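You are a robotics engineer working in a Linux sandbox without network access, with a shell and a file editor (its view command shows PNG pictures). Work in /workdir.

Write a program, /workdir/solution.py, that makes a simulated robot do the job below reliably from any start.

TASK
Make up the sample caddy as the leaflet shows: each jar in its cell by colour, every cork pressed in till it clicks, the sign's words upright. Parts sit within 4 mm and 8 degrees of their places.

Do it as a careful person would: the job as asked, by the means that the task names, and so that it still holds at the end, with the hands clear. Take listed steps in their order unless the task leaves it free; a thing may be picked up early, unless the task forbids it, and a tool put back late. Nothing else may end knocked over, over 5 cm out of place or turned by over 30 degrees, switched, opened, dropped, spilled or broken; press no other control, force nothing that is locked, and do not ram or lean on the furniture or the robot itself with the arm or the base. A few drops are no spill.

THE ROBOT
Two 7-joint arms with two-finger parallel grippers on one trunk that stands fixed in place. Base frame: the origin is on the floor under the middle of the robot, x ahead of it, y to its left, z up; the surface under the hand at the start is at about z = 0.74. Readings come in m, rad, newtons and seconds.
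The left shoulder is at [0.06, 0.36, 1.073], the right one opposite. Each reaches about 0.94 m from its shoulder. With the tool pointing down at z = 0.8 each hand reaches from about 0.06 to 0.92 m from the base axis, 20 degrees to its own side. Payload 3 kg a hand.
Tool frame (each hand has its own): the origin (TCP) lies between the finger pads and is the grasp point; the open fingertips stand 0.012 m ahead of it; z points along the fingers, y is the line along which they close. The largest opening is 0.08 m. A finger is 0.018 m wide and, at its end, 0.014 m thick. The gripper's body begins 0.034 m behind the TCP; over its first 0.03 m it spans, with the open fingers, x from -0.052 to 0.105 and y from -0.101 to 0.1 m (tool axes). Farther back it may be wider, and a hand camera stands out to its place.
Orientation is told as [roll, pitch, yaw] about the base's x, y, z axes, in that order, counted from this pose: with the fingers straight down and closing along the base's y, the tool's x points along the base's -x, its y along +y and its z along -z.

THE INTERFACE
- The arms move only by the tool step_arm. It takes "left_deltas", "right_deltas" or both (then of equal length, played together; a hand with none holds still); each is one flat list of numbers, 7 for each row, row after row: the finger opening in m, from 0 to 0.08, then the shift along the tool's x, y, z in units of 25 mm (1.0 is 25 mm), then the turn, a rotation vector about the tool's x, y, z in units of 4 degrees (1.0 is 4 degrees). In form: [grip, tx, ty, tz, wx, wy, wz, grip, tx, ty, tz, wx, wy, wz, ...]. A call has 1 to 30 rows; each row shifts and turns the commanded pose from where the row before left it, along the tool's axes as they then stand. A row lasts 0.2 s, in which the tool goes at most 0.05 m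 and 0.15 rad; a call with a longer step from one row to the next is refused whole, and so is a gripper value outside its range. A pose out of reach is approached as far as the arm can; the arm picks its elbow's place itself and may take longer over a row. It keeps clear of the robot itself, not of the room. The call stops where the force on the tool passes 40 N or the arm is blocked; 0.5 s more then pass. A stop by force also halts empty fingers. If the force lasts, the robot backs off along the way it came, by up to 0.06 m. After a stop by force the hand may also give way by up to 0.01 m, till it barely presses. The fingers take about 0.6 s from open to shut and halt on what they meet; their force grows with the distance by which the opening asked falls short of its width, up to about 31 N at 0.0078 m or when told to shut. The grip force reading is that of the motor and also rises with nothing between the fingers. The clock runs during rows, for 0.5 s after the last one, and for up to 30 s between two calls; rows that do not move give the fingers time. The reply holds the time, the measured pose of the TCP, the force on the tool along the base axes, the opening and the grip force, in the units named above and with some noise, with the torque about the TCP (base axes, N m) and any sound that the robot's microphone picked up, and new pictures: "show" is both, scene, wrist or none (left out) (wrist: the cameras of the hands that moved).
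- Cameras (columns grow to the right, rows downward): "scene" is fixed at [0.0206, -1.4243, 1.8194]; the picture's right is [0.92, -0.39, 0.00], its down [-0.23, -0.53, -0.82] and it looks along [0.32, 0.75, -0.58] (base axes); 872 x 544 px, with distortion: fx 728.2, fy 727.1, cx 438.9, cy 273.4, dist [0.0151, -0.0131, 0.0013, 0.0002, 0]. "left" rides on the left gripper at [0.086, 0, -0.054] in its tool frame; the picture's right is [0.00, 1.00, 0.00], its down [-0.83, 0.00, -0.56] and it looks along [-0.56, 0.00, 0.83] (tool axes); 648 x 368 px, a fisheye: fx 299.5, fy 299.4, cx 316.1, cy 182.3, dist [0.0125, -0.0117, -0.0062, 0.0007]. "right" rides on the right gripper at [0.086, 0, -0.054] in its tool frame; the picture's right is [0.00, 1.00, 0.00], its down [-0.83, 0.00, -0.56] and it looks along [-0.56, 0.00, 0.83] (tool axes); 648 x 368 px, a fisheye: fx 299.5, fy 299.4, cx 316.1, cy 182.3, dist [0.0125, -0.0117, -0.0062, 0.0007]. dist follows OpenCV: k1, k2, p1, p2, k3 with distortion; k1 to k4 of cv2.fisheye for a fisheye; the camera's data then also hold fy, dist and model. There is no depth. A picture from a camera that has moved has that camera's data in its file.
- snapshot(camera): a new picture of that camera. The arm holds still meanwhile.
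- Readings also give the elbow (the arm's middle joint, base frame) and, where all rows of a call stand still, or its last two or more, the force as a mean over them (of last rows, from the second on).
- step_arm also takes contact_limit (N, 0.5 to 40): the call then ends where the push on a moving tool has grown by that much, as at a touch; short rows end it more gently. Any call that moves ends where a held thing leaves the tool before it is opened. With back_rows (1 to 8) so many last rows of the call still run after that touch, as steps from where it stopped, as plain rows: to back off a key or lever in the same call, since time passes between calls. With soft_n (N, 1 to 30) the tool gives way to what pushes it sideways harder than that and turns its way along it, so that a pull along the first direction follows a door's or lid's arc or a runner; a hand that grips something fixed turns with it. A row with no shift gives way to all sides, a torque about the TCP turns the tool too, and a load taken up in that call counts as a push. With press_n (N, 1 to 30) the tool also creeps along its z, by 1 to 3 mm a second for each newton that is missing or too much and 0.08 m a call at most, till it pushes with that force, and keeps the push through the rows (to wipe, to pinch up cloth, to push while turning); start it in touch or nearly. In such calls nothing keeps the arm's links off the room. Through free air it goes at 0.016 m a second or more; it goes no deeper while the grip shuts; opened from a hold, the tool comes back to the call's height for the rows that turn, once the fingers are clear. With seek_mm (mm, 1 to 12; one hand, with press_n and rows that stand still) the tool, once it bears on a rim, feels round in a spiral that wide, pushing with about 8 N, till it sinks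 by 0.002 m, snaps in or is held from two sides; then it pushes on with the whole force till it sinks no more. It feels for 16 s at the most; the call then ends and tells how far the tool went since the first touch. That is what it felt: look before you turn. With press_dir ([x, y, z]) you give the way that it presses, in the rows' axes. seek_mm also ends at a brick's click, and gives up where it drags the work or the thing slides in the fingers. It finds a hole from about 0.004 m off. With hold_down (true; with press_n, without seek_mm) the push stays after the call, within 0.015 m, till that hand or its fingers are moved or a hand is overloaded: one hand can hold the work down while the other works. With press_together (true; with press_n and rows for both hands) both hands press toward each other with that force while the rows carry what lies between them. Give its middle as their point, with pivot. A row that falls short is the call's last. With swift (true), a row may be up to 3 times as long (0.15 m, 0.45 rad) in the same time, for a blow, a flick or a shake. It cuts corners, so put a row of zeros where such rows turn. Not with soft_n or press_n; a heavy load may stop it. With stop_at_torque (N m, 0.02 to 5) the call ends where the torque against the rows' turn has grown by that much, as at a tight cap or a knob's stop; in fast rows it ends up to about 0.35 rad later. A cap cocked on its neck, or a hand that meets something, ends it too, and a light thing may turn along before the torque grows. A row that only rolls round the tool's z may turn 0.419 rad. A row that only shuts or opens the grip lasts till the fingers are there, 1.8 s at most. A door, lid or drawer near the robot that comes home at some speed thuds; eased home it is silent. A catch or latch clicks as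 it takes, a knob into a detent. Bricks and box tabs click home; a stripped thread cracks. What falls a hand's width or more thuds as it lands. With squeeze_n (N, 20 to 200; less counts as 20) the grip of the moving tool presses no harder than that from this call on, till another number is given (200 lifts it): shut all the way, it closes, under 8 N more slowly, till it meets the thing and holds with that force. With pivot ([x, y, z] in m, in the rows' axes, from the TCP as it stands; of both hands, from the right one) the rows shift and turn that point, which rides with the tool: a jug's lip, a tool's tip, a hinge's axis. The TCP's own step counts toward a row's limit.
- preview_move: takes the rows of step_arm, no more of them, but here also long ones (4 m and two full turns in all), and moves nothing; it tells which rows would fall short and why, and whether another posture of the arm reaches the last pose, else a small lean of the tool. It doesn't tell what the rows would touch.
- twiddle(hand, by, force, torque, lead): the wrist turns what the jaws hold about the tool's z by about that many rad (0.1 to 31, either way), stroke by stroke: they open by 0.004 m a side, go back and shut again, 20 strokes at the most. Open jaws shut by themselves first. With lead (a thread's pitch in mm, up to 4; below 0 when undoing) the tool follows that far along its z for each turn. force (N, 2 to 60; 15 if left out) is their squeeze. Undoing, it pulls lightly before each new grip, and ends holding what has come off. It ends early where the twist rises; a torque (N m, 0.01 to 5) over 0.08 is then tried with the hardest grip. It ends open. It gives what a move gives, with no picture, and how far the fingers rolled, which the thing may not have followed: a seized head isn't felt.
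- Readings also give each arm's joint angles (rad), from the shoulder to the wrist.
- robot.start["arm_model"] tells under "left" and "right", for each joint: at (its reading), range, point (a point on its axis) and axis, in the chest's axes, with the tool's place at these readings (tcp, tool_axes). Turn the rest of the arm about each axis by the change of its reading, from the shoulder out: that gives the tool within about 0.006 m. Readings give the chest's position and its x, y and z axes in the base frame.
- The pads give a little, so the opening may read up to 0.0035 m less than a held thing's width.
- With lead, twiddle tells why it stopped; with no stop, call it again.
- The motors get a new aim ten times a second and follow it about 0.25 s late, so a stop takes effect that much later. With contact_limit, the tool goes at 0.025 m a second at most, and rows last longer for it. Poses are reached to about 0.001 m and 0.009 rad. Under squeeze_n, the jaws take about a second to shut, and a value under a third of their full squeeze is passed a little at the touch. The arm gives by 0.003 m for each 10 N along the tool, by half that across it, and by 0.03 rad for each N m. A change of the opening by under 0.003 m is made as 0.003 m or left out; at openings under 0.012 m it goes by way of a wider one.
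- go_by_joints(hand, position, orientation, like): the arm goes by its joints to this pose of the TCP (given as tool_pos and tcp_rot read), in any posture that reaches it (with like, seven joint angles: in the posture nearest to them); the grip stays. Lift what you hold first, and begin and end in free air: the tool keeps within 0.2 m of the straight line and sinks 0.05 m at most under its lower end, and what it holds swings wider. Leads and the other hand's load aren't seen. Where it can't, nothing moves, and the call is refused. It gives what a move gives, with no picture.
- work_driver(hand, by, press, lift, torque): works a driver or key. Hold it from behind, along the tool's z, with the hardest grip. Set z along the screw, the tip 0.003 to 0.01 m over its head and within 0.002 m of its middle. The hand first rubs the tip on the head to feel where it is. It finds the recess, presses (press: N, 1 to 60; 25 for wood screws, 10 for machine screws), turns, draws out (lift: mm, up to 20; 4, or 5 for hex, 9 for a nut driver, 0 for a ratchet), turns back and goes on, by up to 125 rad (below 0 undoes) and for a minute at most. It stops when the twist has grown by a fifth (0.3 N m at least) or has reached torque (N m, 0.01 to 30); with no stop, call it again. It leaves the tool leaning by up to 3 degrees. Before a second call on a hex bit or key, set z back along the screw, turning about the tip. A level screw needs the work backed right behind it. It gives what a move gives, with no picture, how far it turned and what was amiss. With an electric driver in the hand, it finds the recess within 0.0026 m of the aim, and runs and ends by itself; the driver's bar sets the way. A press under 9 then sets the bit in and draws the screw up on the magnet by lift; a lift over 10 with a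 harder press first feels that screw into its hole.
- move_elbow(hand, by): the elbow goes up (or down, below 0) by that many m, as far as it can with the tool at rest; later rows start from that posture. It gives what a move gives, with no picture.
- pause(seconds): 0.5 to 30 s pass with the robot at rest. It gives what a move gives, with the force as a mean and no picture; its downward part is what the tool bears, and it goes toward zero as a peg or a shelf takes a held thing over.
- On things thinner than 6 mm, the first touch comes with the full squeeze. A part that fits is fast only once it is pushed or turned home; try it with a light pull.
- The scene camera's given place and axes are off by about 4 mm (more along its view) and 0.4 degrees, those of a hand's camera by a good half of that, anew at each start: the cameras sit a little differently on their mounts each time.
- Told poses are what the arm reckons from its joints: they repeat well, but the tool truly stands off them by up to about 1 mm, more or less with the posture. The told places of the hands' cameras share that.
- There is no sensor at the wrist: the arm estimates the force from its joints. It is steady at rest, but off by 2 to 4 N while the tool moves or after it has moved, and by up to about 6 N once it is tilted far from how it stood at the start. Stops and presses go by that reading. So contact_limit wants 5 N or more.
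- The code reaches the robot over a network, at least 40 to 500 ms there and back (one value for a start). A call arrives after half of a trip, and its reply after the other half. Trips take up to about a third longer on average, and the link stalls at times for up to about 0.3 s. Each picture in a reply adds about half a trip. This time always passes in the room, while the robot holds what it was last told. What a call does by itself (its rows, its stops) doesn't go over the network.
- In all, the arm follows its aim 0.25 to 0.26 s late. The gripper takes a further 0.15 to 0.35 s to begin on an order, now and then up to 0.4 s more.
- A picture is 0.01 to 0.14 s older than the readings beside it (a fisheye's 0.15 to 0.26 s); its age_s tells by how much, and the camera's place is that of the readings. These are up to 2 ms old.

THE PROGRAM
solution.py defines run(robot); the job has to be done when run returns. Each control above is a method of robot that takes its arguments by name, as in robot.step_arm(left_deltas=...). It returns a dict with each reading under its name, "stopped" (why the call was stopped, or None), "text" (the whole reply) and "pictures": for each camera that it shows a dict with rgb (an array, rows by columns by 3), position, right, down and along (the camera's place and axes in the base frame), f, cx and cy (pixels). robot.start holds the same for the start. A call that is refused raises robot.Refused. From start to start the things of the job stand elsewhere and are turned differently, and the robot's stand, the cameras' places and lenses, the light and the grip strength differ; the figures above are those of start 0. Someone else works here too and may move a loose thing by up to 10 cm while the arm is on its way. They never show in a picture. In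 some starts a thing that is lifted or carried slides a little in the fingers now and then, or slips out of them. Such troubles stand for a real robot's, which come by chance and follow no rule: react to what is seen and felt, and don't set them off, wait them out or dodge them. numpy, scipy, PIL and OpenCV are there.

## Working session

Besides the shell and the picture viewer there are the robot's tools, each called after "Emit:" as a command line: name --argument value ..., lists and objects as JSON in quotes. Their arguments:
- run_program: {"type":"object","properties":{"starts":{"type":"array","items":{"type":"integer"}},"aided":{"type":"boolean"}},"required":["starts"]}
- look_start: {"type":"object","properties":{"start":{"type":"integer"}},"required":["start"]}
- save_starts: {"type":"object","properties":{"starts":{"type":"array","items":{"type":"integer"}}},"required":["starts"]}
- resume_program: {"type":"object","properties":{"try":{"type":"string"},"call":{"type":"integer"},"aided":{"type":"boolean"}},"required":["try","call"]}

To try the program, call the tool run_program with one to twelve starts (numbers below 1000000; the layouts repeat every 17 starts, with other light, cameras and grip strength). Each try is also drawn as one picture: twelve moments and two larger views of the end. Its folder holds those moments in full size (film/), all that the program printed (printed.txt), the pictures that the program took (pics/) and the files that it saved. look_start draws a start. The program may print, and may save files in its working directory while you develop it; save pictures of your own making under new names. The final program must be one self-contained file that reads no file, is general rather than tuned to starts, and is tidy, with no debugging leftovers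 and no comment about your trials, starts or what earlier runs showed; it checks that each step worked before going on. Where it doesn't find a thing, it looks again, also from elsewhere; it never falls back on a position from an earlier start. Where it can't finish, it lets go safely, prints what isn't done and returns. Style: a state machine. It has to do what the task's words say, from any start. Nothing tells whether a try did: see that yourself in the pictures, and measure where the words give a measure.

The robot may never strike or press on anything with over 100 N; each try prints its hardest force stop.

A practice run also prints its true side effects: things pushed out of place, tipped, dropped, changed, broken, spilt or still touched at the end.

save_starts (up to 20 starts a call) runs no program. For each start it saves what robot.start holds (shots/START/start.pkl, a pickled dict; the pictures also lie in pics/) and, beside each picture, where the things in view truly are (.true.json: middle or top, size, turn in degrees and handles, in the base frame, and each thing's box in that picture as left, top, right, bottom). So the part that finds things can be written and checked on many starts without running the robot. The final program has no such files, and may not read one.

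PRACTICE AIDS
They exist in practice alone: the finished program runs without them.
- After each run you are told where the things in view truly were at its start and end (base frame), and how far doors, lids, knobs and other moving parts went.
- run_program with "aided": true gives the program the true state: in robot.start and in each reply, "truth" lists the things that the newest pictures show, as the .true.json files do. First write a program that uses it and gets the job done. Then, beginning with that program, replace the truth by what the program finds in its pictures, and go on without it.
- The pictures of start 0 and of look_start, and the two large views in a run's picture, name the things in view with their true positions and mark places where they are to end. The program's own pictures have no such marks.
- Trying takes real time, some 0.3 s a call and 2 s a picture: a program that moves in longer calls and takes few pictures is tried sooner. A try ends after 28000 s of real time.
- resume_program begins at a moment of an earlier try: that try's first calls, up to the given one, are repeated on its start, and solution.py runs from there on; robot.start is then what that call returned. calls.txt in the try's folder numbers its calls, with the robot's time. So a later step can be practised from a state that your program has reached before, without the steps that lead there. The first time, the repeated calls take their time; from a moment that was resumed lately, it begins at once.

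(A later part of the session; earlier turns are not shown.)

```bash
cd /workdir; wc -l src/*.py; cat src/a_geom.py src/b_shapes.py src/c_parts.py
```

```text
  109 src/a_geom.py
  146 src/b_shapes.py
   91 src/c_parts.py
  221 src/d_vision.py
  162 src/e_find.py
  304 src/f_arm.py
   83 src/g_plan.py
  132 src/h_scene.py
  326 src/i_worker.py
  375 src/j_job.py
 1949 total
"""Makes up the sample caddy as the leaflet shows it.

The job is a state machine (class Job): survey the table, bring the caddy within reach
of both arms, then put in the dividers, the jars, the corks, the spoon and the sign.
Things are found by laying their known edges over the pictures of the hand cameras.
Poses are 4 x 4 matrices in the base frame; lengths are in m, angles in degrees unless
they belong to a rotation vector or a joint.
"""
import collections
import contextlib
import copy
import enum
import functools
import itertools
import math

import cv2
import numpy as np
from scipy.spatial.transform import Rotation

cv2.setNumThreads(1)


# ------------------------------------------------------------------ poses

X, Y, Z = np.eye(3)


def unit(vectors):
    vectors = np.asarray(vectors, float)
    return vectors / (np.linalg.norm(vectors, axis=-1, keepdims=True) + 1e-12)


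def rotation(vector):
    return cv2.Rodrigues(np.asarray(vector, float))[0]


def rotation_vector(matrix):
    return Rotation.from_matrix(matrix).as_rotvec()


def frame(position=(0, 0, 0), axes=np.eye(3)):
    pose = np.eye(4)
    pose[:3, :3], pose[:3, 3] = axes, position
    return pose


def shift(x, y, z):
    return frame((x, y, z))


def turn(axis, degrees):
    return frame(axes=rotation(np.asarray(axis) * math.radians(degrees)))


def inverse(pose):
    return frame(-pose[:3, :3].T @ pose[:3, 3], pose[:3, :3].T)


def apply(pose, points):
    return np.asarray(points, float) @ pose[:3, :3].T + pose[:3, 3]


def origin(pose):
    return pose[:3, 3]


def moved(pose, offset):
    return frame(origin(pose) + offset, pose[:3, :3])


def placed(pose, position):
    return frame(position, pose[:3, :3])


def levelled(pose, height):
    """The pose set flat at a height."""
    return shift(*origin(pose)[:2], height) @ turn(Z, heading(pose[:3, 0]))


def swing_between(a, b):
    """The least turn that takes one direction to another."""
    return turn(unit(np.cross(a, b)), angle(a, b))


def heading(vector):
    return math.degrees(math.atan2(vector[1], vector[0]))


def angle(a, b):
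    return math.degrees(math.acos(np.clip(unit(a) @ unit(b), -1, 1)))


def wrapped(degrees):
    return (degrees + 180) % 360 - 180


def grid(reach, step):
    """Offsets that fill a box of the given half sizes."""
    lines = [np.arange(-round(r / step), round(r / step) + 1) * step for r in reach]
    return np.stack(np.meshgrid(*lines, indexing="ij"), -1).reshape(-1, 3)


def tool_pose(position, yaw=0.0, lean=0.0, toward=0.0):
    """The fingers point down, turned by yaw, their tips then swung toward a heading."""
    swing = turn(Z, toward) @ turn(Y, -lean) @ turn(Z, -toward)
    return placed(swing @ turn(Z, yaw) @ turn(Y, 180), position)


# ------------------------------------------------------------------ shapes

def box(xs, ys, zs):
    return np.array([sorted(xs), sorted(ys), sorted(zs)], float).T


def path(*corners):
    return list(zip(corners, corners[1:]))


def rectangle(xs, ys, z):
    (x0, x1), (y0, y1) = xs, ys
    return path((x0, y0, z), (x1, y0, z), (x1, y1, z), (x0, y1, z), (x0, y0, z))


def box_edges(solid):
    """The top rim and the upright edges of a box that stands on something."""
    xs, ys, (bottom, top) = solid.T
    return rectangle(xs, ys, top) + [((x, y, bottom), (x, y, top)) for x in xs for y in ys]


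def circle(x, y, z, radius):
    return path(*[(x + radius * math.cos(a), y + radius * math.sin(a), z)
                  for a in np.linspace(0, 2 * math.pi, 17)])


def along_lines(lines, step):
    """Points spread over straight lines, and the direction of the line at each."""
    points, directions = [np.zeros((0, 3))], [np.zeros((0, 3))]
    for start, end in np.array(lines, float).reshape(-1, 2, 3):
        count = max(1, round(np.linalg.norm(end - start) / step))
        points.append(start + np.outer(np.arange(1, count + 1) / (count + 1), end - start))
        directions.append(np.tile(unit(end - start), (count, 1)))
    return np.vstack(points), np.vstack(directions)


class Blocks:
    """A shape made of boxes, with the straight edges that show in a picture."""

    def __init__(self, boxes, lines=(), step=0.005):
        self.boxes = np.array(boxes)
        self.points, self.directions = along_lines(lines, step)
        low, high = self.boxes[:, 0].min(0), self.boxes[:, 1].max(0)
        self.centre, self.radius = (low + high) / 2, np.linalg.norm(high - low) / 2

    def skin(self):
        wires = sum((box_edges(b) + rectangle(*b.T[:2], b[0, 2]) for b in self.boxes), [])
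        return np.vstack([along_lines(wires, 0.012)[0], [start for start, _ in wires]])

    def outline(self, eye):
        shown = ~self.hides(self.points, eye, -0.0002)
        return self.points[shown], self.directions[shown]

    def hides(self, points, eye, margin):
        rays = (eye - points)[:, None] + 1e-12
        low = (self.boxes[:, 0] - margin - points[:, None]) / rays
        high = (self.boxes[:, 1] + margin - points[:, None]) / rays
        enter, leave = np.minimum(low, high).max(2), np.maximum(low, high).min(2)
        return ((enter < leave) & (leave > 0) & (leave < 1)).any(1)

    def distance(self, points):
        out = np.maximum(self.boxes[:, 0] - points[:, None], points[:, None] - self.boxes[:, 1])
        return (np.linalg.norm(np.maximum(out, 0), axis=2) + np.minimum(out.max(2), 0)).min(1)


class Plate(Blocks):
    """A thin plate that stands on its long edge, along x; it shows its rim, or edge-on both faces."""

    def __init__(self, length, height):
        self.length, self.height = length, height
        super().__init__([box((-length / 2, length / 2), (-0.0015, 0.0015), (0, height))])
        self.centre = np.array([0, 0, height / 2])
        rim = path(*[(x * length / 2, 0, z * height)
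                     for x, z in ((-1, 0), (1, 0), (1, 1), (-1, 1), (-1, 0))])
        self.points, self.directions = along_lines(rim, 0.003)
        self.normals = np.cross(Y, self.directions)
        self.corners = Blocks(self.boxes, [(np.add(corner, 0.001 * Y), np.add(corner, -0.001 * Y))
                                           for corner, _ in rim], 0.0002)

    def outline(self, eye):
        side = 0.0015 * Y * np.sign(eye[1])
        facing = ((eye - self.points) * self.normals).sum(1, keepdims=True) > 0
        points = self.points + np.where(facing, -side, side)
        if abs(eye[1]) > 0.01:
            return points, self.directions
        facing = facing[:, 0]
        corners, across = self.corners.outline(eye)
        return (np.vstack([self.points[facing] + 0.0015 * Y, self.points[facing] - 0.0015 * Y, corners]),
                np.vstack([self.directions[facing]] * 2 + [across]))


class Lathe:
    """A round shape about z, given by its profile and the rings (radius, height) that show."""

    def __init__(self, profile, rings, step=0.003):
        self.radii, self.heights = np.array(profile, float).T
        self.height, self.width = self.heights[-1], 2 * self.radii.max()
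        self.centre = np.array([0, 0, self.height / 2])
        self.radius = math.hypot(self.height, self.width) / 2
        flank, slope = along_lines(path(*[(r, 0, z) for r, z in profile]), step)
        steep = slope[:, 2] > 0.6
        self.flank, self.slope = flank[steep], slope[steep]
        spots = np.array([(r, z, a) for r, z in rings
                          for a in np.arange(0, 2 * math.pi - 1e-6, 2 * math.pi / round(5 * r / step))])
        r, z, a = spots.T
        self.points = np.c_[r * np.cos(a), r * np.sin(a), z]
        self.directions = np.c_[-np.sin(a), np.cos(a), 0 * a]
        self.skin = np.array([start for r, z in profile for start, _ in circle(0, 0, z, r)])

    def outline(self, eye):
        (r, _, z), (dr, _, dz) = self.flank.T, self.slope.T
        cosine = (r + dr / dz * (eye[2] - z)) / (math.hypot(eye[0], eye[1]) + 1e-9)
        r, z, dr, dz, cosine = (np.tile(v[abs(cosine) < 0.9], 2) for v in (r, z, dr, dz, cosine))
        a = math.atan2(eye[1], eye[0]) + np.arccos(cosine) * np.repeat([1, -1], len(r) // 2)
        points = np.vstack([self.points, np.c_[r * np.cos(a), r * np.sin(a), z]])
        directions = np.vstack([self.directions, np.c_[dr * np.cos(a), dr * np.sin(a), dz]])
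        shown = ~self.hides(points, eye, -0.0003)
        return points[shown], directions[shown]

    def hides(self, points, eye, margin):
        rays = unit(eye - points)
        nearest = ((self.centre - points) * rays).sum(1, keepdims=True)
        steps = np.maximum(nearest - self.radius, 0) + self.radius * np.linspace(0.04, 2, 20)
        probes = points[:, None] + steps[..., None] * rays[:, None]
        return (self.distance(probes) < margin).any(1)

    def distance(self, points):
        z = points[..., 2]
        out = np.hypot(points[..., 0], points[..., 1]) - np.interp(z, self.heights, self.radii)
        beyond = np.maximum(-z, z - self.height)
        return np.where((out > 0) & (beyond > 0), np.hypot(out, beyond), np.maximum(out, beyond))


def gap(body, others):
    """The least distance between a (shape, pose) pair and other such pairs, 0.05 m at most."""
    shape, pose = body
    least = 0.05
    for other, other_pose in others:
        relative = inverse(pose) @ other_pose
        if shape.distance(apply(relative, other.centre)[None])[0] < other.radius + least:
            least = min(least, shape.distance(apply(relative, other.skin)).min(),
                        other.distance(apply(inverse(relative), shape.skin)).min())
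    return least


# ------------------------------------------------------------------ the things of the job

TABLE = 0.740
BOARD = 0.748

# The caddy's frame lies on the table under its middle: x toward the spoon, y toward the sign.
CADDY_FLOOR, CADDY_TOP = 0.014, 0.044
CAVITY_X, CAVITY_Y = (-0.088, 0.056), (-0.055, 0.040)
CAVITY_MIDDLE = (-0.016, -0.0075)
CELL_PITCH = 0.049
SLOT_MIDDLE = (-0.016, 0.056)
SPOON_HOLE = (0.080, -0.0075)

# The leaflet's view from above: (column from the spoon's end, row from the sign's side).
CELLS = {"red": (0, 0), "yellow": (1, 0), "green": (2, 0),
         "blue": (0, 1), "orange": (1, 1), "purple": (2, 1)}

# Middle and half width of the hue in degrees, then the ranges of saturation and value.
COLOURS = {
    "red": (1, 12, (0.50, 1), (0.12, 1)),
    "orange": (23, 8, (0.68, 1), (0.25, 1)),
    "yellow": (49, 10, (0.62, 1), (0.20, 1)),
    "green": (118, 22, (0.39, 1), (0.10, 1)),
    "blue": (222, 18, (0.35, 1), (0.12, 1)),
    "purple": (277, 28, (0.22, 1), (0.10, 1)),
    "tan": (34, 12, (0.20, 0.66), (0.25, 1)),
    "wood": (29, 14, (0.28, 0.8), (0.10, 1)),
    "table": (135, 55, (0.10, 0.45), (0.08, 1)),
    "white": (0, 180, (0, 0.2), (0.3, 1)),
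    "dark": (0, 180, (0, 0.35), (0, 0.22)),
}


def caddy_shape():
    xs, ys, up = (-0.098, 0.098), (-0.065, 0.065), (0, CADDY_TOP)
    walls = [box(xs, ys, (0, CADDY_FLOOR))]
    walls += [box(xs, pair, up) for pair in zip(ys, CAVITY_Y)]
    walls += [box(pair, ys, up) for pair in zip(xs, CAVITY_X)]
    (x, y), half = SLOT_MIDDLE, np.array([-1, 1])
    lines = rectangle(xs, ys, CADDY_TOP) + rectangle(CAVITY_X, CAVITY_Y, CADDY_TOP)
    lines += rectangle(x + 0.0655 * half, y + 0.0019 * half, CADDY_TOP)
    lines += rectangle(CAVITY_X, CAVITY_Y, CADDY_FLOOR) + circle(*SPOON_HOLE, CADDY_TOP, 0.0055)
    return Blocks(walls, lines)


def rack_shape():
    """The rack's frame lies on its board under the sign, with the axes of the plates."""
    rails = [box((-0.083, 0.083), (y - 0.009, y + 0.009), (0, height))
             for y, height in ((0, 0.025), (-0.045, 0.012), (-0.09, 0.012), (-0.135, 0.012))]
    solids = rails + [box((0.133, 0.167), (-0.067, -0.033), (0, 0.025))]
    board = box((-0.10, 0.20), (-0.30, 0.02), (TABLE - BOARD, 0))
    return Blocks(solids + [board], sum(map(box_edges, solids + [board]), []), 0.008)


@functools.lru_cache(maxsize=None)
def hand_shape(opening_mm):
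    """The fingers, the gripper's body, its camera and the wrist, in the tool frame."""
    solids = [box((-0.034, 0.034), (-0.103, 0.103), (-0.11, -0.034)),
              box((0.034, 0.105), (-0.02, 0.02), (-0.08, -0.036)),
              box((-0.052, 0.052), (-0.052, 0.052), (-0.26, -0.055))]
    for side in (-1, 1):
        for across, zs in (((0, 0.0145), (-0.007, 0.012)), ((0.004, 0.023), (-0.014, -0.003)),
                           ((0.010, 0.036), (-0.034, -0.011))):
            solids.append(box((-0.009, 0.009), side * (np.add(across, opening_mm / 2000)), zs))
    return Blocks(solids)


CADDY = caddy_shape()
RACK = rack_shape()
JAR_BOARD = Blocks([RACK.boxes[-1]], box_edges(RACK.boxes[-1]), 0.008)
LONG_DIVIDER = Plate(0.151, 0.040)
SHORT_DIVIDER = Plate(0.102, 0.040)
SIGN = Plate(0.130, 0.115)
JAR = Lathe([(0.0198, 0), (0.0213, 0.002), (0.0213, 0.0405), (0.0155, 0.0465), (0.0155, 0.060)],
            [(0.0208, 0.0005), (0.0155, 0.060), (0.0123, 0.060)])
CORK = Lathe([(0.0112, 0), (0.012, 0.009), (0.016, 0.0091), (0.016, 0.0215), (0.0147, 0.023)],
             [(0.0112, 0), (0.0158, 0.0091), (0.0155, 0.0225)], 0.0025)
SPOON = Lathe([(0.002, 0), (0.005, 0.004), (0.005, 0.075), (0.012, 0.085), (0.012, 0.099), (0.003, 0.109)],
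              [(0.003, 0.001)])
ON_JAR = shift(0, 0, 0.051)
FINGERTIPS = 0.012
PLATE_WIDTHS = (0.001, 0.005)

# The leans from upright at which round things come to rest.
TILTS = {JAR: (0, 20, 90), CORK: (0, 20, 62, 92, 180)}

# How near to its seat the hand takes a part at most, and how near shows that the part has gone in.
DEPTHS = {LONG_DIVIDER: (0.0, 0.004), SHORT_DIVIDER: (0.016, 0.019), JAR: (-0.001, 0.012),
          CORK: (0.0, 0.0055), SPOON: (-0.002, 0.005), SIGN: (-0.002, 0.005)}
```

```bash
cd /workdir; cat src/d_vision.py src/e_find.py
```

```text
# ------------------------------------------------------------------ seeing

def sample(image, pixels, method=cv2.INTER_LINEAR):
    """An image's values at pixels given as an array of rows by columns by two."""
    return cv2.remap(image, np.ascontiguousarray(pixels, np.float32), None, method)


class View:
    """One picture of a hand camera. `blockers` are the (shape, pose) pairs of the hands and their loads."""

    def __init__(self, picture, mount, blockers):
        self.rgb = np.asarray(picture["rgb"])
        axes = Rotation.from_matrix(np.array([picture[k] for k in ("right", "down", "along")]).T)
        self.told = frame(picture["position"], axes.as_matrix())
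        self.camera = self.told @ mount
        self.focal = np.array([picture["f"], picture["fy"]])
        self.middle = np.array([picture["cx"], picture["cy"]])
        self.distortion = picture["dist"]
        self.blockers = blockers

    @property
    def eye(self):
        return origin(self.camera)

    def project(self, points):
        local = (points - self.eye) @ self.camera[:3, :3]
        out = np.hypot(local[..., 0], local[..., 1]) + 1e-12
        off_axis = np.minimum(np.arctan2(out, local[..., 2]), 1.3)
        bent = off_axis * np.polyval([*self.distortion[::-1], 1], off_axis ** 2)
        return local[..., :2] * (bent / out)[..., None] * self.focal + self.middle

    def linearised(self, points):
        """The pixels of points, and how they move with a shift (point, base axis, pixel axis)."""
        pixels = self.project(points[:, None] + np.vstack([np.zeros(3), 1e-4 * np.eye(3)]))
        return pixels[:, 0], (pixels[:, 1:] - pixels[:, :1]) / 1e-4

    def shows(self, points, others=(), own=None):
        """Which points lie in the lens's circle with no hand or other thing before them."""
        half = np.array(self.rgb.shape[1::-1]) / 2
        off = self.project(points) - half
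        shown = (abs(off) < half - 4).all(1) & (np.linalg.norm(off, axis=1) < 0.93 * half[0])
        blockers = [(shape, pose) for shape, pose in self.blockers if shape is not own]
        for things, margin in ((blockers, 0.002), (others, 0.0)):
            for shape, pose in things:
                if shown.any():
                    back = inverse(pose)
                    shown[shown] = ~shape.hides(apply(back, points[shown]), apply(back, self.eye), margin)
        return shown

    def edges_of(self, shape, pose, others=()):
        """The shape's visible edge points, with pixels, pixel shifts and normals in the picture."""
        points, directions = shape.outline(apply(inverse(pose), self.eye))
        points, directions = apply(pose, points), directions @ pose[:3, :3].T
        shown = self.shows(points, others, shape)
        pixels, shifts = self.linearised(points[shown])
        along = unit(np.einsum("pa,pab->pb", directions[shown], shifts))
        return points[shown], pixels, shifts, np.c_[-along[:, 1], along[:, 0]]

    def smooth(self):
        return cv2.GaussianBlur(self.rgb.astype(np.float32), (0, 0), 0.7)

    def edge_field(self):
        """Cosine and sine of twice the gradient's direction, fading where the picture is flat."""
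        light = np.log(self.smooth + 25)
        dx, dy = (cv2.Sobel(light, -1, *order, scale=1 / 8) for order in ((1, 0), (0, 1)))
        tensor = np.dstack([(dx * dx).sum(2), (dy * dy).sum(2), (dx * dy).sum(2)])
        xx, yy, xy = cv2.split(cv2.GaussianBlur(tensor, (0, 0), 0.7))
        return np.dstack([xx - yy, 2 * xy]) / (xx + yy + 0.018 ** 2)[..., None]

    def has_colour(self, points, colour):
        middle, width, saturation, value = COLOURS[colour]
        found = sample(self.smooth, self.project(points)) / 255
        h, s, v = cv2.split(cv2.cvtColor(found, cv2.COLOR_RGB2HSV))
        return ((abs(wrapped(h - middle)) <= width) & (s >= saturation[0]) & (s <= saturation[1])
                & (v >= value[0]) & (v <= value[1]))

    def edge_strength(self, points):
        strength = cv2.GaussianBlur(np.linalg.norm(self.edge_field, axis=2), (0, 0), 2)
        return sample(strength, self.project(points))

    def nearest_edges(self, pixels, normals, reach):
        """How far along its normal the picture's edge lies from each pixel, and its contrast."""
        steps = np.arange(-reach - 1.5, reach + 1.6, 0.25)
        profile = sample(self.smooth, pixels[:, None] + normals[:, None] * steps[:, None], cv2.INTER_CUBIC)
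        contrast = np.linalg.norm(profile[:, 6:] - profile[:, :-6], axis=2)
        before, here, after = contrast[:, :-2], contrast[:, 1:-1], contrast[:, 2:]
        steps = steps[4:-4]
        merit = np.sqrt(here) * np.exp(-0.5 * (steps / reach) ** 2) * (here >= before) * (here > after)
        pick = np.arange(len(pixels)), merit.argmax(1)
        bend = np.minimum(before[pick] - 2 * here[pick] + after[pick], -1e-6)
        return steps[pick[1]] + 0.125 * (before[pick] - after[pick]) / bend, here[pick] * (merit[pick] > 0)


def match(shape, pose, views, offsets=np.zeros((1, 3)), others=()):
    """How well the pictures show the shape's edges, from 0 to 1, for each offset of the pose."""
    total, count = np.zeros(len(offsets)), 0
    for view in views:
        _, pixels, shifts, normals = view.edges_of(shape, pose, others)
        if len(pixels):
            spots = pixels + (offsets @ shifts.transpose(1, 0, 2).reshape(3, -1)).reshape(len(offsets), -1, 2)
            wanted = np.c_[normals[:, 0] ** 2 - normals[:, 1] ** 2, 2 * normals.prod(1)]
            total += sample(view.edge_field, spots).reshape(len(offsets), -1) @ wanted.ravel()
            count += len(pixels)
    return total / (count + 10)


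def search(shape, poses, views, offsets, others=()):
    """The best (match, pose) among the poses, each tried at all the offsets."""
    best = -1.0, poses[0]
    for pose in poses:
        scores = match(shape, pose, views, offsets, others)
        if scores.max() > best[0]:
            best = scores.max(), moved(pose, offsets[scores.argmax()])
    return best


def edge_equations(shape, pose, view, others, reach):
    """Points, pixel misses and the misses' gradients, weighted against stray edges."""
    points, pixels, shifts, normals = view.edges_of(shape, pose, others)
    if not len(points):
        return points, np.zeros(0), points
    miss, contrast = view.nearest_edges(pixels, normals, reach)
    weight = np.clip(contrast / 25 - 0.15, 0, 1) / np.sqrt(1 + (miss / (0.3 * reach)) ** 2) / reach
    return points, miss * weight, np.einsum("pab,pb->pa", shifts, normals) * weight[:, None]


def turned(shape, pose, axis, degrees):
    middle = frame(apply(pose, shape.centre))
    return middle @ turn(axis, degrees) @ inverse(middle) @ pose


def twisted(pose, about, twist):
    """The pose after a shift and a turn that are given in the frame `about`."""
    return about @ frame(twist[:3], rotation(twist[3:])) @ inverse(about) @ pose


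def twist_rows(points, gradients, about):
    axes = about[:3, :3]
    return np.hstack([gradients @ axes, np.cross(points - origin(about), gradients) @ axes])


def fit(shape, pose, views, freedom, axes=np.eye(3), others=(), reaches=(4, 3, 2, 2, 1.5, 1.5)):
    """Lays the shape's edges on those of the pictures.

    `freedom` tells how far the shape may shift along and turn about `axes`.
    """
    spread = np.r_[freedom[:3], np.radians(freedom[3:])]
    start, gone = pose, np.zeros(6)
    about = frame(apply(pose, shape.centre), axes)
    for reach in reaches:
        points, misses, gradients = (np.concatenate(part) for part in zip(
            *(edge_equations(shape, pose, view, others, reach) for view in views)))
        rows = twist_rows(points, gradients, about) * spread
        gone += np.linalg.solve(rows.T @ rows + np.eye(6), rows.T @ misses - gone)
        pose = twisted(start, about, gone * spread)
    return pose


def fit_mount(shape, pose, views):
    """How a camera sits off its told place, from its pictures of one shape that lies flat."""
    spread = np.r_[0.004, 0.004, 0, 0, 0, 0.05, [0.003] * 3, [0.005] * 3]
    start, about, gone = pose, frame(origin(pose)), np.zeros(12)
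    for view in views:
        view.camera = view.told
    poses = [turned(shape, pose, Z, degrees) for degrees in (-1, 0, 1)]
    offsets = [origin(search(shape, poses, [view], grid([0.009] * 3, 0.001))[1]) - origin(pose) for view in views]
    rows = np.vstack([np.c_[X, Y, -view.told[:3, :3]] for view in views])
    shifts = [0, 1, 6, 7, 8]
    gone[shifts] = np.linalg.lstsq(rows, np.concatenate(offsets), rcond=None)[0] / spread[shifts]
    for reach in (6, 4, 3, 2, 2, 1.5, 1.5, 1.5):
        pose = twisted(start, about, (gone * spread)[:6])
        mount = twisted(np.eye(4), np.eye(4), (gone * spread)[6:])
        rows, misses = [], []
        for view in views:
            view.camera = view.told @ mount
            points, miss, gradients = edge_equations(shape, pose, view, (), reach)
            rows.append(np.hstack([twist_rows(points, gradients, about),
                                   -twist_rows(points, gradients, view.camera)]) * spread)
            misses.append(miss)
        rows = np.vstack(rows)
        gone += np.linalg.solve(rows.T @ rows + np.eye(12), rows.T @ np.concatenate(misses) - gone)
    return mount, pose


def ground_map(views, measure, height, area):
    """Spots 5 mm apart over an area (x0, x1, y0, y1), and a measure's mean over the pictures."""
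    xs, ys = np.arange(*area[:2], 0.005), np.arange(*area[2:], 0.005)
    spots = np.stack(np.meshgrid(xs, ys, [height], indexing="ij"), -1)[:, :, 0]
    votes, weights = np.zeros(spots.shape[:2]), np.zeros(spots.shape[:2])
    for view in views:
        steepness = unit(view.eye - spots)[..., 2]
        weight = steepness ** 4 * (steepness > 0.55)
        weight[weight > 0] *= view.shows(spots[weight > 0])
        votes += weight * measure(view, spots)
        weights += weight
    return spots, votes / (weights + 0.01)


def colour_map(views, colour, height, area):
    return ground_map(views, lambda view, spots: view.has_colour(spots, colour), height, area)


def peaks(spots, share, size, count, least):
    """The spots about which a patch of that size is richest, the best first."""
    share = cv2.GaussianBlur(share, (0, 0), size / 0.015)
    found = []
    while len(found) < count and share.max() > least:
        found.append(spots.reshape(-1, 3)[share.argmax()])
        share[np.linalg.norm(spots - found[-1], axis=2) < size] = 0
    return found


def best_views(views, point, count=3):
    """The pictures that show a point from nearest by."""
    around = point + grid((0.02, 0.02, 0), 0.02)
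    merit = [view.shows(around).mean() / np.linalg.norm(view.eye - point) ** 2 for view in views]
    return [views[i] for i in np.argsort(merit)[::-1][:count] if merit[i] >= 0.3 * max(merit)]


# ------------------------------------------------------------------ finding things

FLAT = np.array([0.004, 0.004, 0, 0, 0, 3])
TUMBLED = np.array([0.004, 0.004, 0.003, 8, 8, 8])


def best(findings):
    """The best of some (match, pose) pairs."""
    return max(findings, key=lambda each: each[0], default=(0.0, None))


def centred(shape, pose, spot):
    """The pose, shifted level so that the shape's middle comes over the spot."""
    return moved(pose, (spot - apply(pose, shape.centre)) * (1, 1, 0))


def settle(shape, pose, views, reach, turns=(0,), others=(), freedom=FLAT):
    """Looks for a shape that rests near a pose; gives (match, pose)."""
    poses = [turned(shape, pose, Z, degrees) for degrees in turns]
    offsets = grid((reach, reach, 0), np.clip(reach / 8, 0.001, 0.003))
    pose = fit(shape, search(shape, poses, views, offsets, others)[1], views, freedom, others=others)
    return match(shape, pose, views, others=others)[0], pose


def scan(shape, pose, views):
    """Looks for a flat-lying shape that has been pushed away from a pose."""
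    offsets = grid((0.03, 0.03, 0), 0.003)
    rough = best(search(shape, [moved(turned(shape, pose, Z, degrees), tile) for degrees in range(-30, 31, 5)],
                        views, offsets) for tile in grid((0.12, 0.12, 0), 0.06) if np.linalg.norm(tile) < 0.15)
    return settle(shape, rough[1], views, 0.004, (-2, 0, 2))


def find_caddy(views, area):
    """The caddy is looked for about dark patches amid wood, which could be its floor."""
    spots, dark = colour_map(views, "dark", TABLE + CADDY_FLOOR, area)
    wood = cv2.GaussianBlur(colour_map(views, "wood", TABLE + CADDY_TOP, area)[1], (0, 0), 8)
    bare = colour_map(views, "table", TABLE + CADDY_FLOOR, area)[1]
    found = (0.0, None)
    for spot in peaks(spots, dark * wood * (1 - 0.7 * bare), 0.06, 6, 0.005):
        near = best_views(views, spot)
        poses = [shift(*spot[:2], TABLE) @ turn(Z, yaw) @ shift(*np.negative(CAVITY_MIDDLE), 0)
                 for yaw in range(0, 360, 5)]
        rough = search(CADDY, poses, near, grid((0.036, 0.036, 0), 0.003))[1]
        found = best([found, settle(CADDY, rough, near, 0.004, (-2, 0, 2))])
        if found[0] > 0.6:
            break
    return found


def find_boards(views, area):
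    """The rack and the jars' board, each as (match, pose), from the large tan patches."""
    boards = []
    for spot in peaks(*colour_map(views, "tan", BOARD, area), 0.25, 2, 0.3):
        near = best_views(views, spot)
        facing = centred(JAR_BOARD, shift(*spot) @ turn(Z, -90), spot)
        score, pose = settle(JAR_BOARD, facing, near, 0.054, range(-30, 31, 3))
        boards.append((settle(RACK, pose, near, 0.006, (-1, 0, 1)), (score, pose)))
    boards.sort(key=lambda each: each[1][0] - each[0][0])
    return best(rack for rack, _ in boards[:1]), best(board for _, board in boards[1:])


def find_table(views):
    """The part of the table that the job is on, as (x0, x1, y0, y1)."""
    spots, bare = colour_map(views, "table", TABLE, (0.30, 0.80, -0.75, 0.85))
    ys = spots[0, bare.mean(0) > 0.3, 1]
    return (0.30, 0.97, ys[0], ys[-1]) if len(ys) > 100 else None


def find_room(views, area, behind):
    """What the hands must keep off: the table, what stands at its ends, and the leaflet.

    The leaflet is the white band that leans back on its easel beyond x = behind.
    """
    right, left = area[2:]
    room = [(Blocks([box((0.2, 1.3), (right, left), (0.6, TABLE)),
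                     box((-0.6, 1.3), (left, left + 0.3), (0, 1.8)),
                     box((0.2, 1.3), (right - 0.5, right), (0.6, 0.86))]), np.eye(4))]
    spots, white = colour_map(views, "white", TABLE + 0.015, (behind, behind + 0.06, right + 0.1, left - 0.1))
    band = (white > 0.5).sum(0) >= 2
    if band.sum() > 20:
        end = spots[0, band, 1].max()
        foot = np.median(spots[(white > 0.5).argmax(0)[band], 0, 0])
        sheet = Blocks([box((0, 0.25), (end - 0.43, end), (0, 0.42))])
        room.append((sheet, shift(foot, 0, TABLE) @ turn(Y, 28)))
    return room


def resting_poses(shape, tilts, ground=TABLE):
    """The ways in which a round thing may rest."""
    poses = []
    for tilt in tilts:
        for yaw in range(0, 360, 360 if tilt % 180 == 0 else 45 if tilt < 45 else 20):
            pose = turn(Z, yaw) @ turn(Y, tilt)
            poses.append(moved(pose, Z * (ground - apply(pose, shape.skin)[:, 2].min())))
    return poses


def find_round(shape, spot, views, reach, others=(), ground=TABLE):
    """Looks for a jar or a cork about a spot, on the ground or a board's thickness above, however it rests."""
    offsets = grid((reach, reach, 0), 0.002)
    offsets = np.vstack([offsets + Z * lift for lift in (0, 0.004, 0.008)])
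    found = []
    for tilt in TILTS[shape]:
        poses = [centred(shape, pose, spot) for pose in resting_poses(shape, [tilt], ground)]
        pose = fit(shape, search(shape, poses, views, offsets, others)[1], views, TUMBLED, others=others)
        found.append((match(shape, pose, views, others=others)[0], pose))
    return best(found)


def find_jar(colour, views, area, others=()):
    """A jar is looked for about the patches of its colour."""
    found = (0.0, None)
    for spot in peaks(*colour_map(views, colour, TABLE + 0.035, area), 0.05, 6, 0.12):
        near = best_views(views, spot)
        score, pose = find_round(JAR, spot, near, 0.016, others)
        if colour_share(JAR, pose, near, colour) > 0.3:
            found = best([found, (score, pose)])
        if found[0] > 0.55:
            break
    return found


def colour_share(shape, pose, views, colour):
    """How much of a round thing's core has the colour in the pictures."""
    core = apply(pose, shape.centre + grid([shape.width / 4] * 3, shape.width / 8))
    seen = np.concatenate([view.has_colour(core[None], colour)[0, view.shows(core)] for view in views])
    return seen.sum() / (len(seen) + 1)


def find_corks(views, area, others=()):
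    """Corks are looked for wherever the pictures are tan and not plain; the best come first."""
    height = TABLE + 0.017
    spots, tan = colour_map(views, "tan", height, area)
    busy = ground_map(views, View.edge_strength, height, area)[1]
    likely = (cv2.blur(tan, (3, 3)) > 0.5) & (cv2.blur(busy, (7, 7)) > 0.12)
    for shape, pose in others:
        likely[likely] = shape.distance(apply(inverse(pose), spots[likely] + 0.002 * Z)) > 0.008
    offsets = np.vstack([grid((0.02, 0.02, 0), 0.0025) + Z * lift for lift in (0, 0.008)])
    poses = resting_poses(CORK, [0]) + resting_poses(CORK, [90])[::2]
    rough = []
    for row, column in np.unique(np.argwhere(likely) // 8, axis=0):
        spot = spots[0, 0] + np.array([8 * row + 3.5, 8 * column + 3.5, 0]) * 0.005
        rough.append(search(CORK, [centred(CORK, pose, spot) for pose in poses], best_views(views, spot), offsets, others))
    corks = []
    for score, pose in distinct(rough)[:12]:
        spot = apply(pose, CORK.centre)
        near = best_views(views, spot)
        score, pose = find_round(CORK, spot, near, 0.008, others)
        if colour_share(CORK, pose, near, "tan") > 0.5 and gap((CORK, pose), others) > -0.005:
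            corks.append((score, pose))
    return distinct(corks)


def distinct(corks):
    """Of (match, pose) pairs that overlap only the best is kept."""
    kept = []
    for score, pose in sorted(corks, key=lambda each: -each[0]):
        if all(np.linalg.norm(apply(pose, CORK.centre) - apply(other, CORK.centre)) > 0.028 for _, other in kept):
            kept.append((score, pose))
    return kept
```

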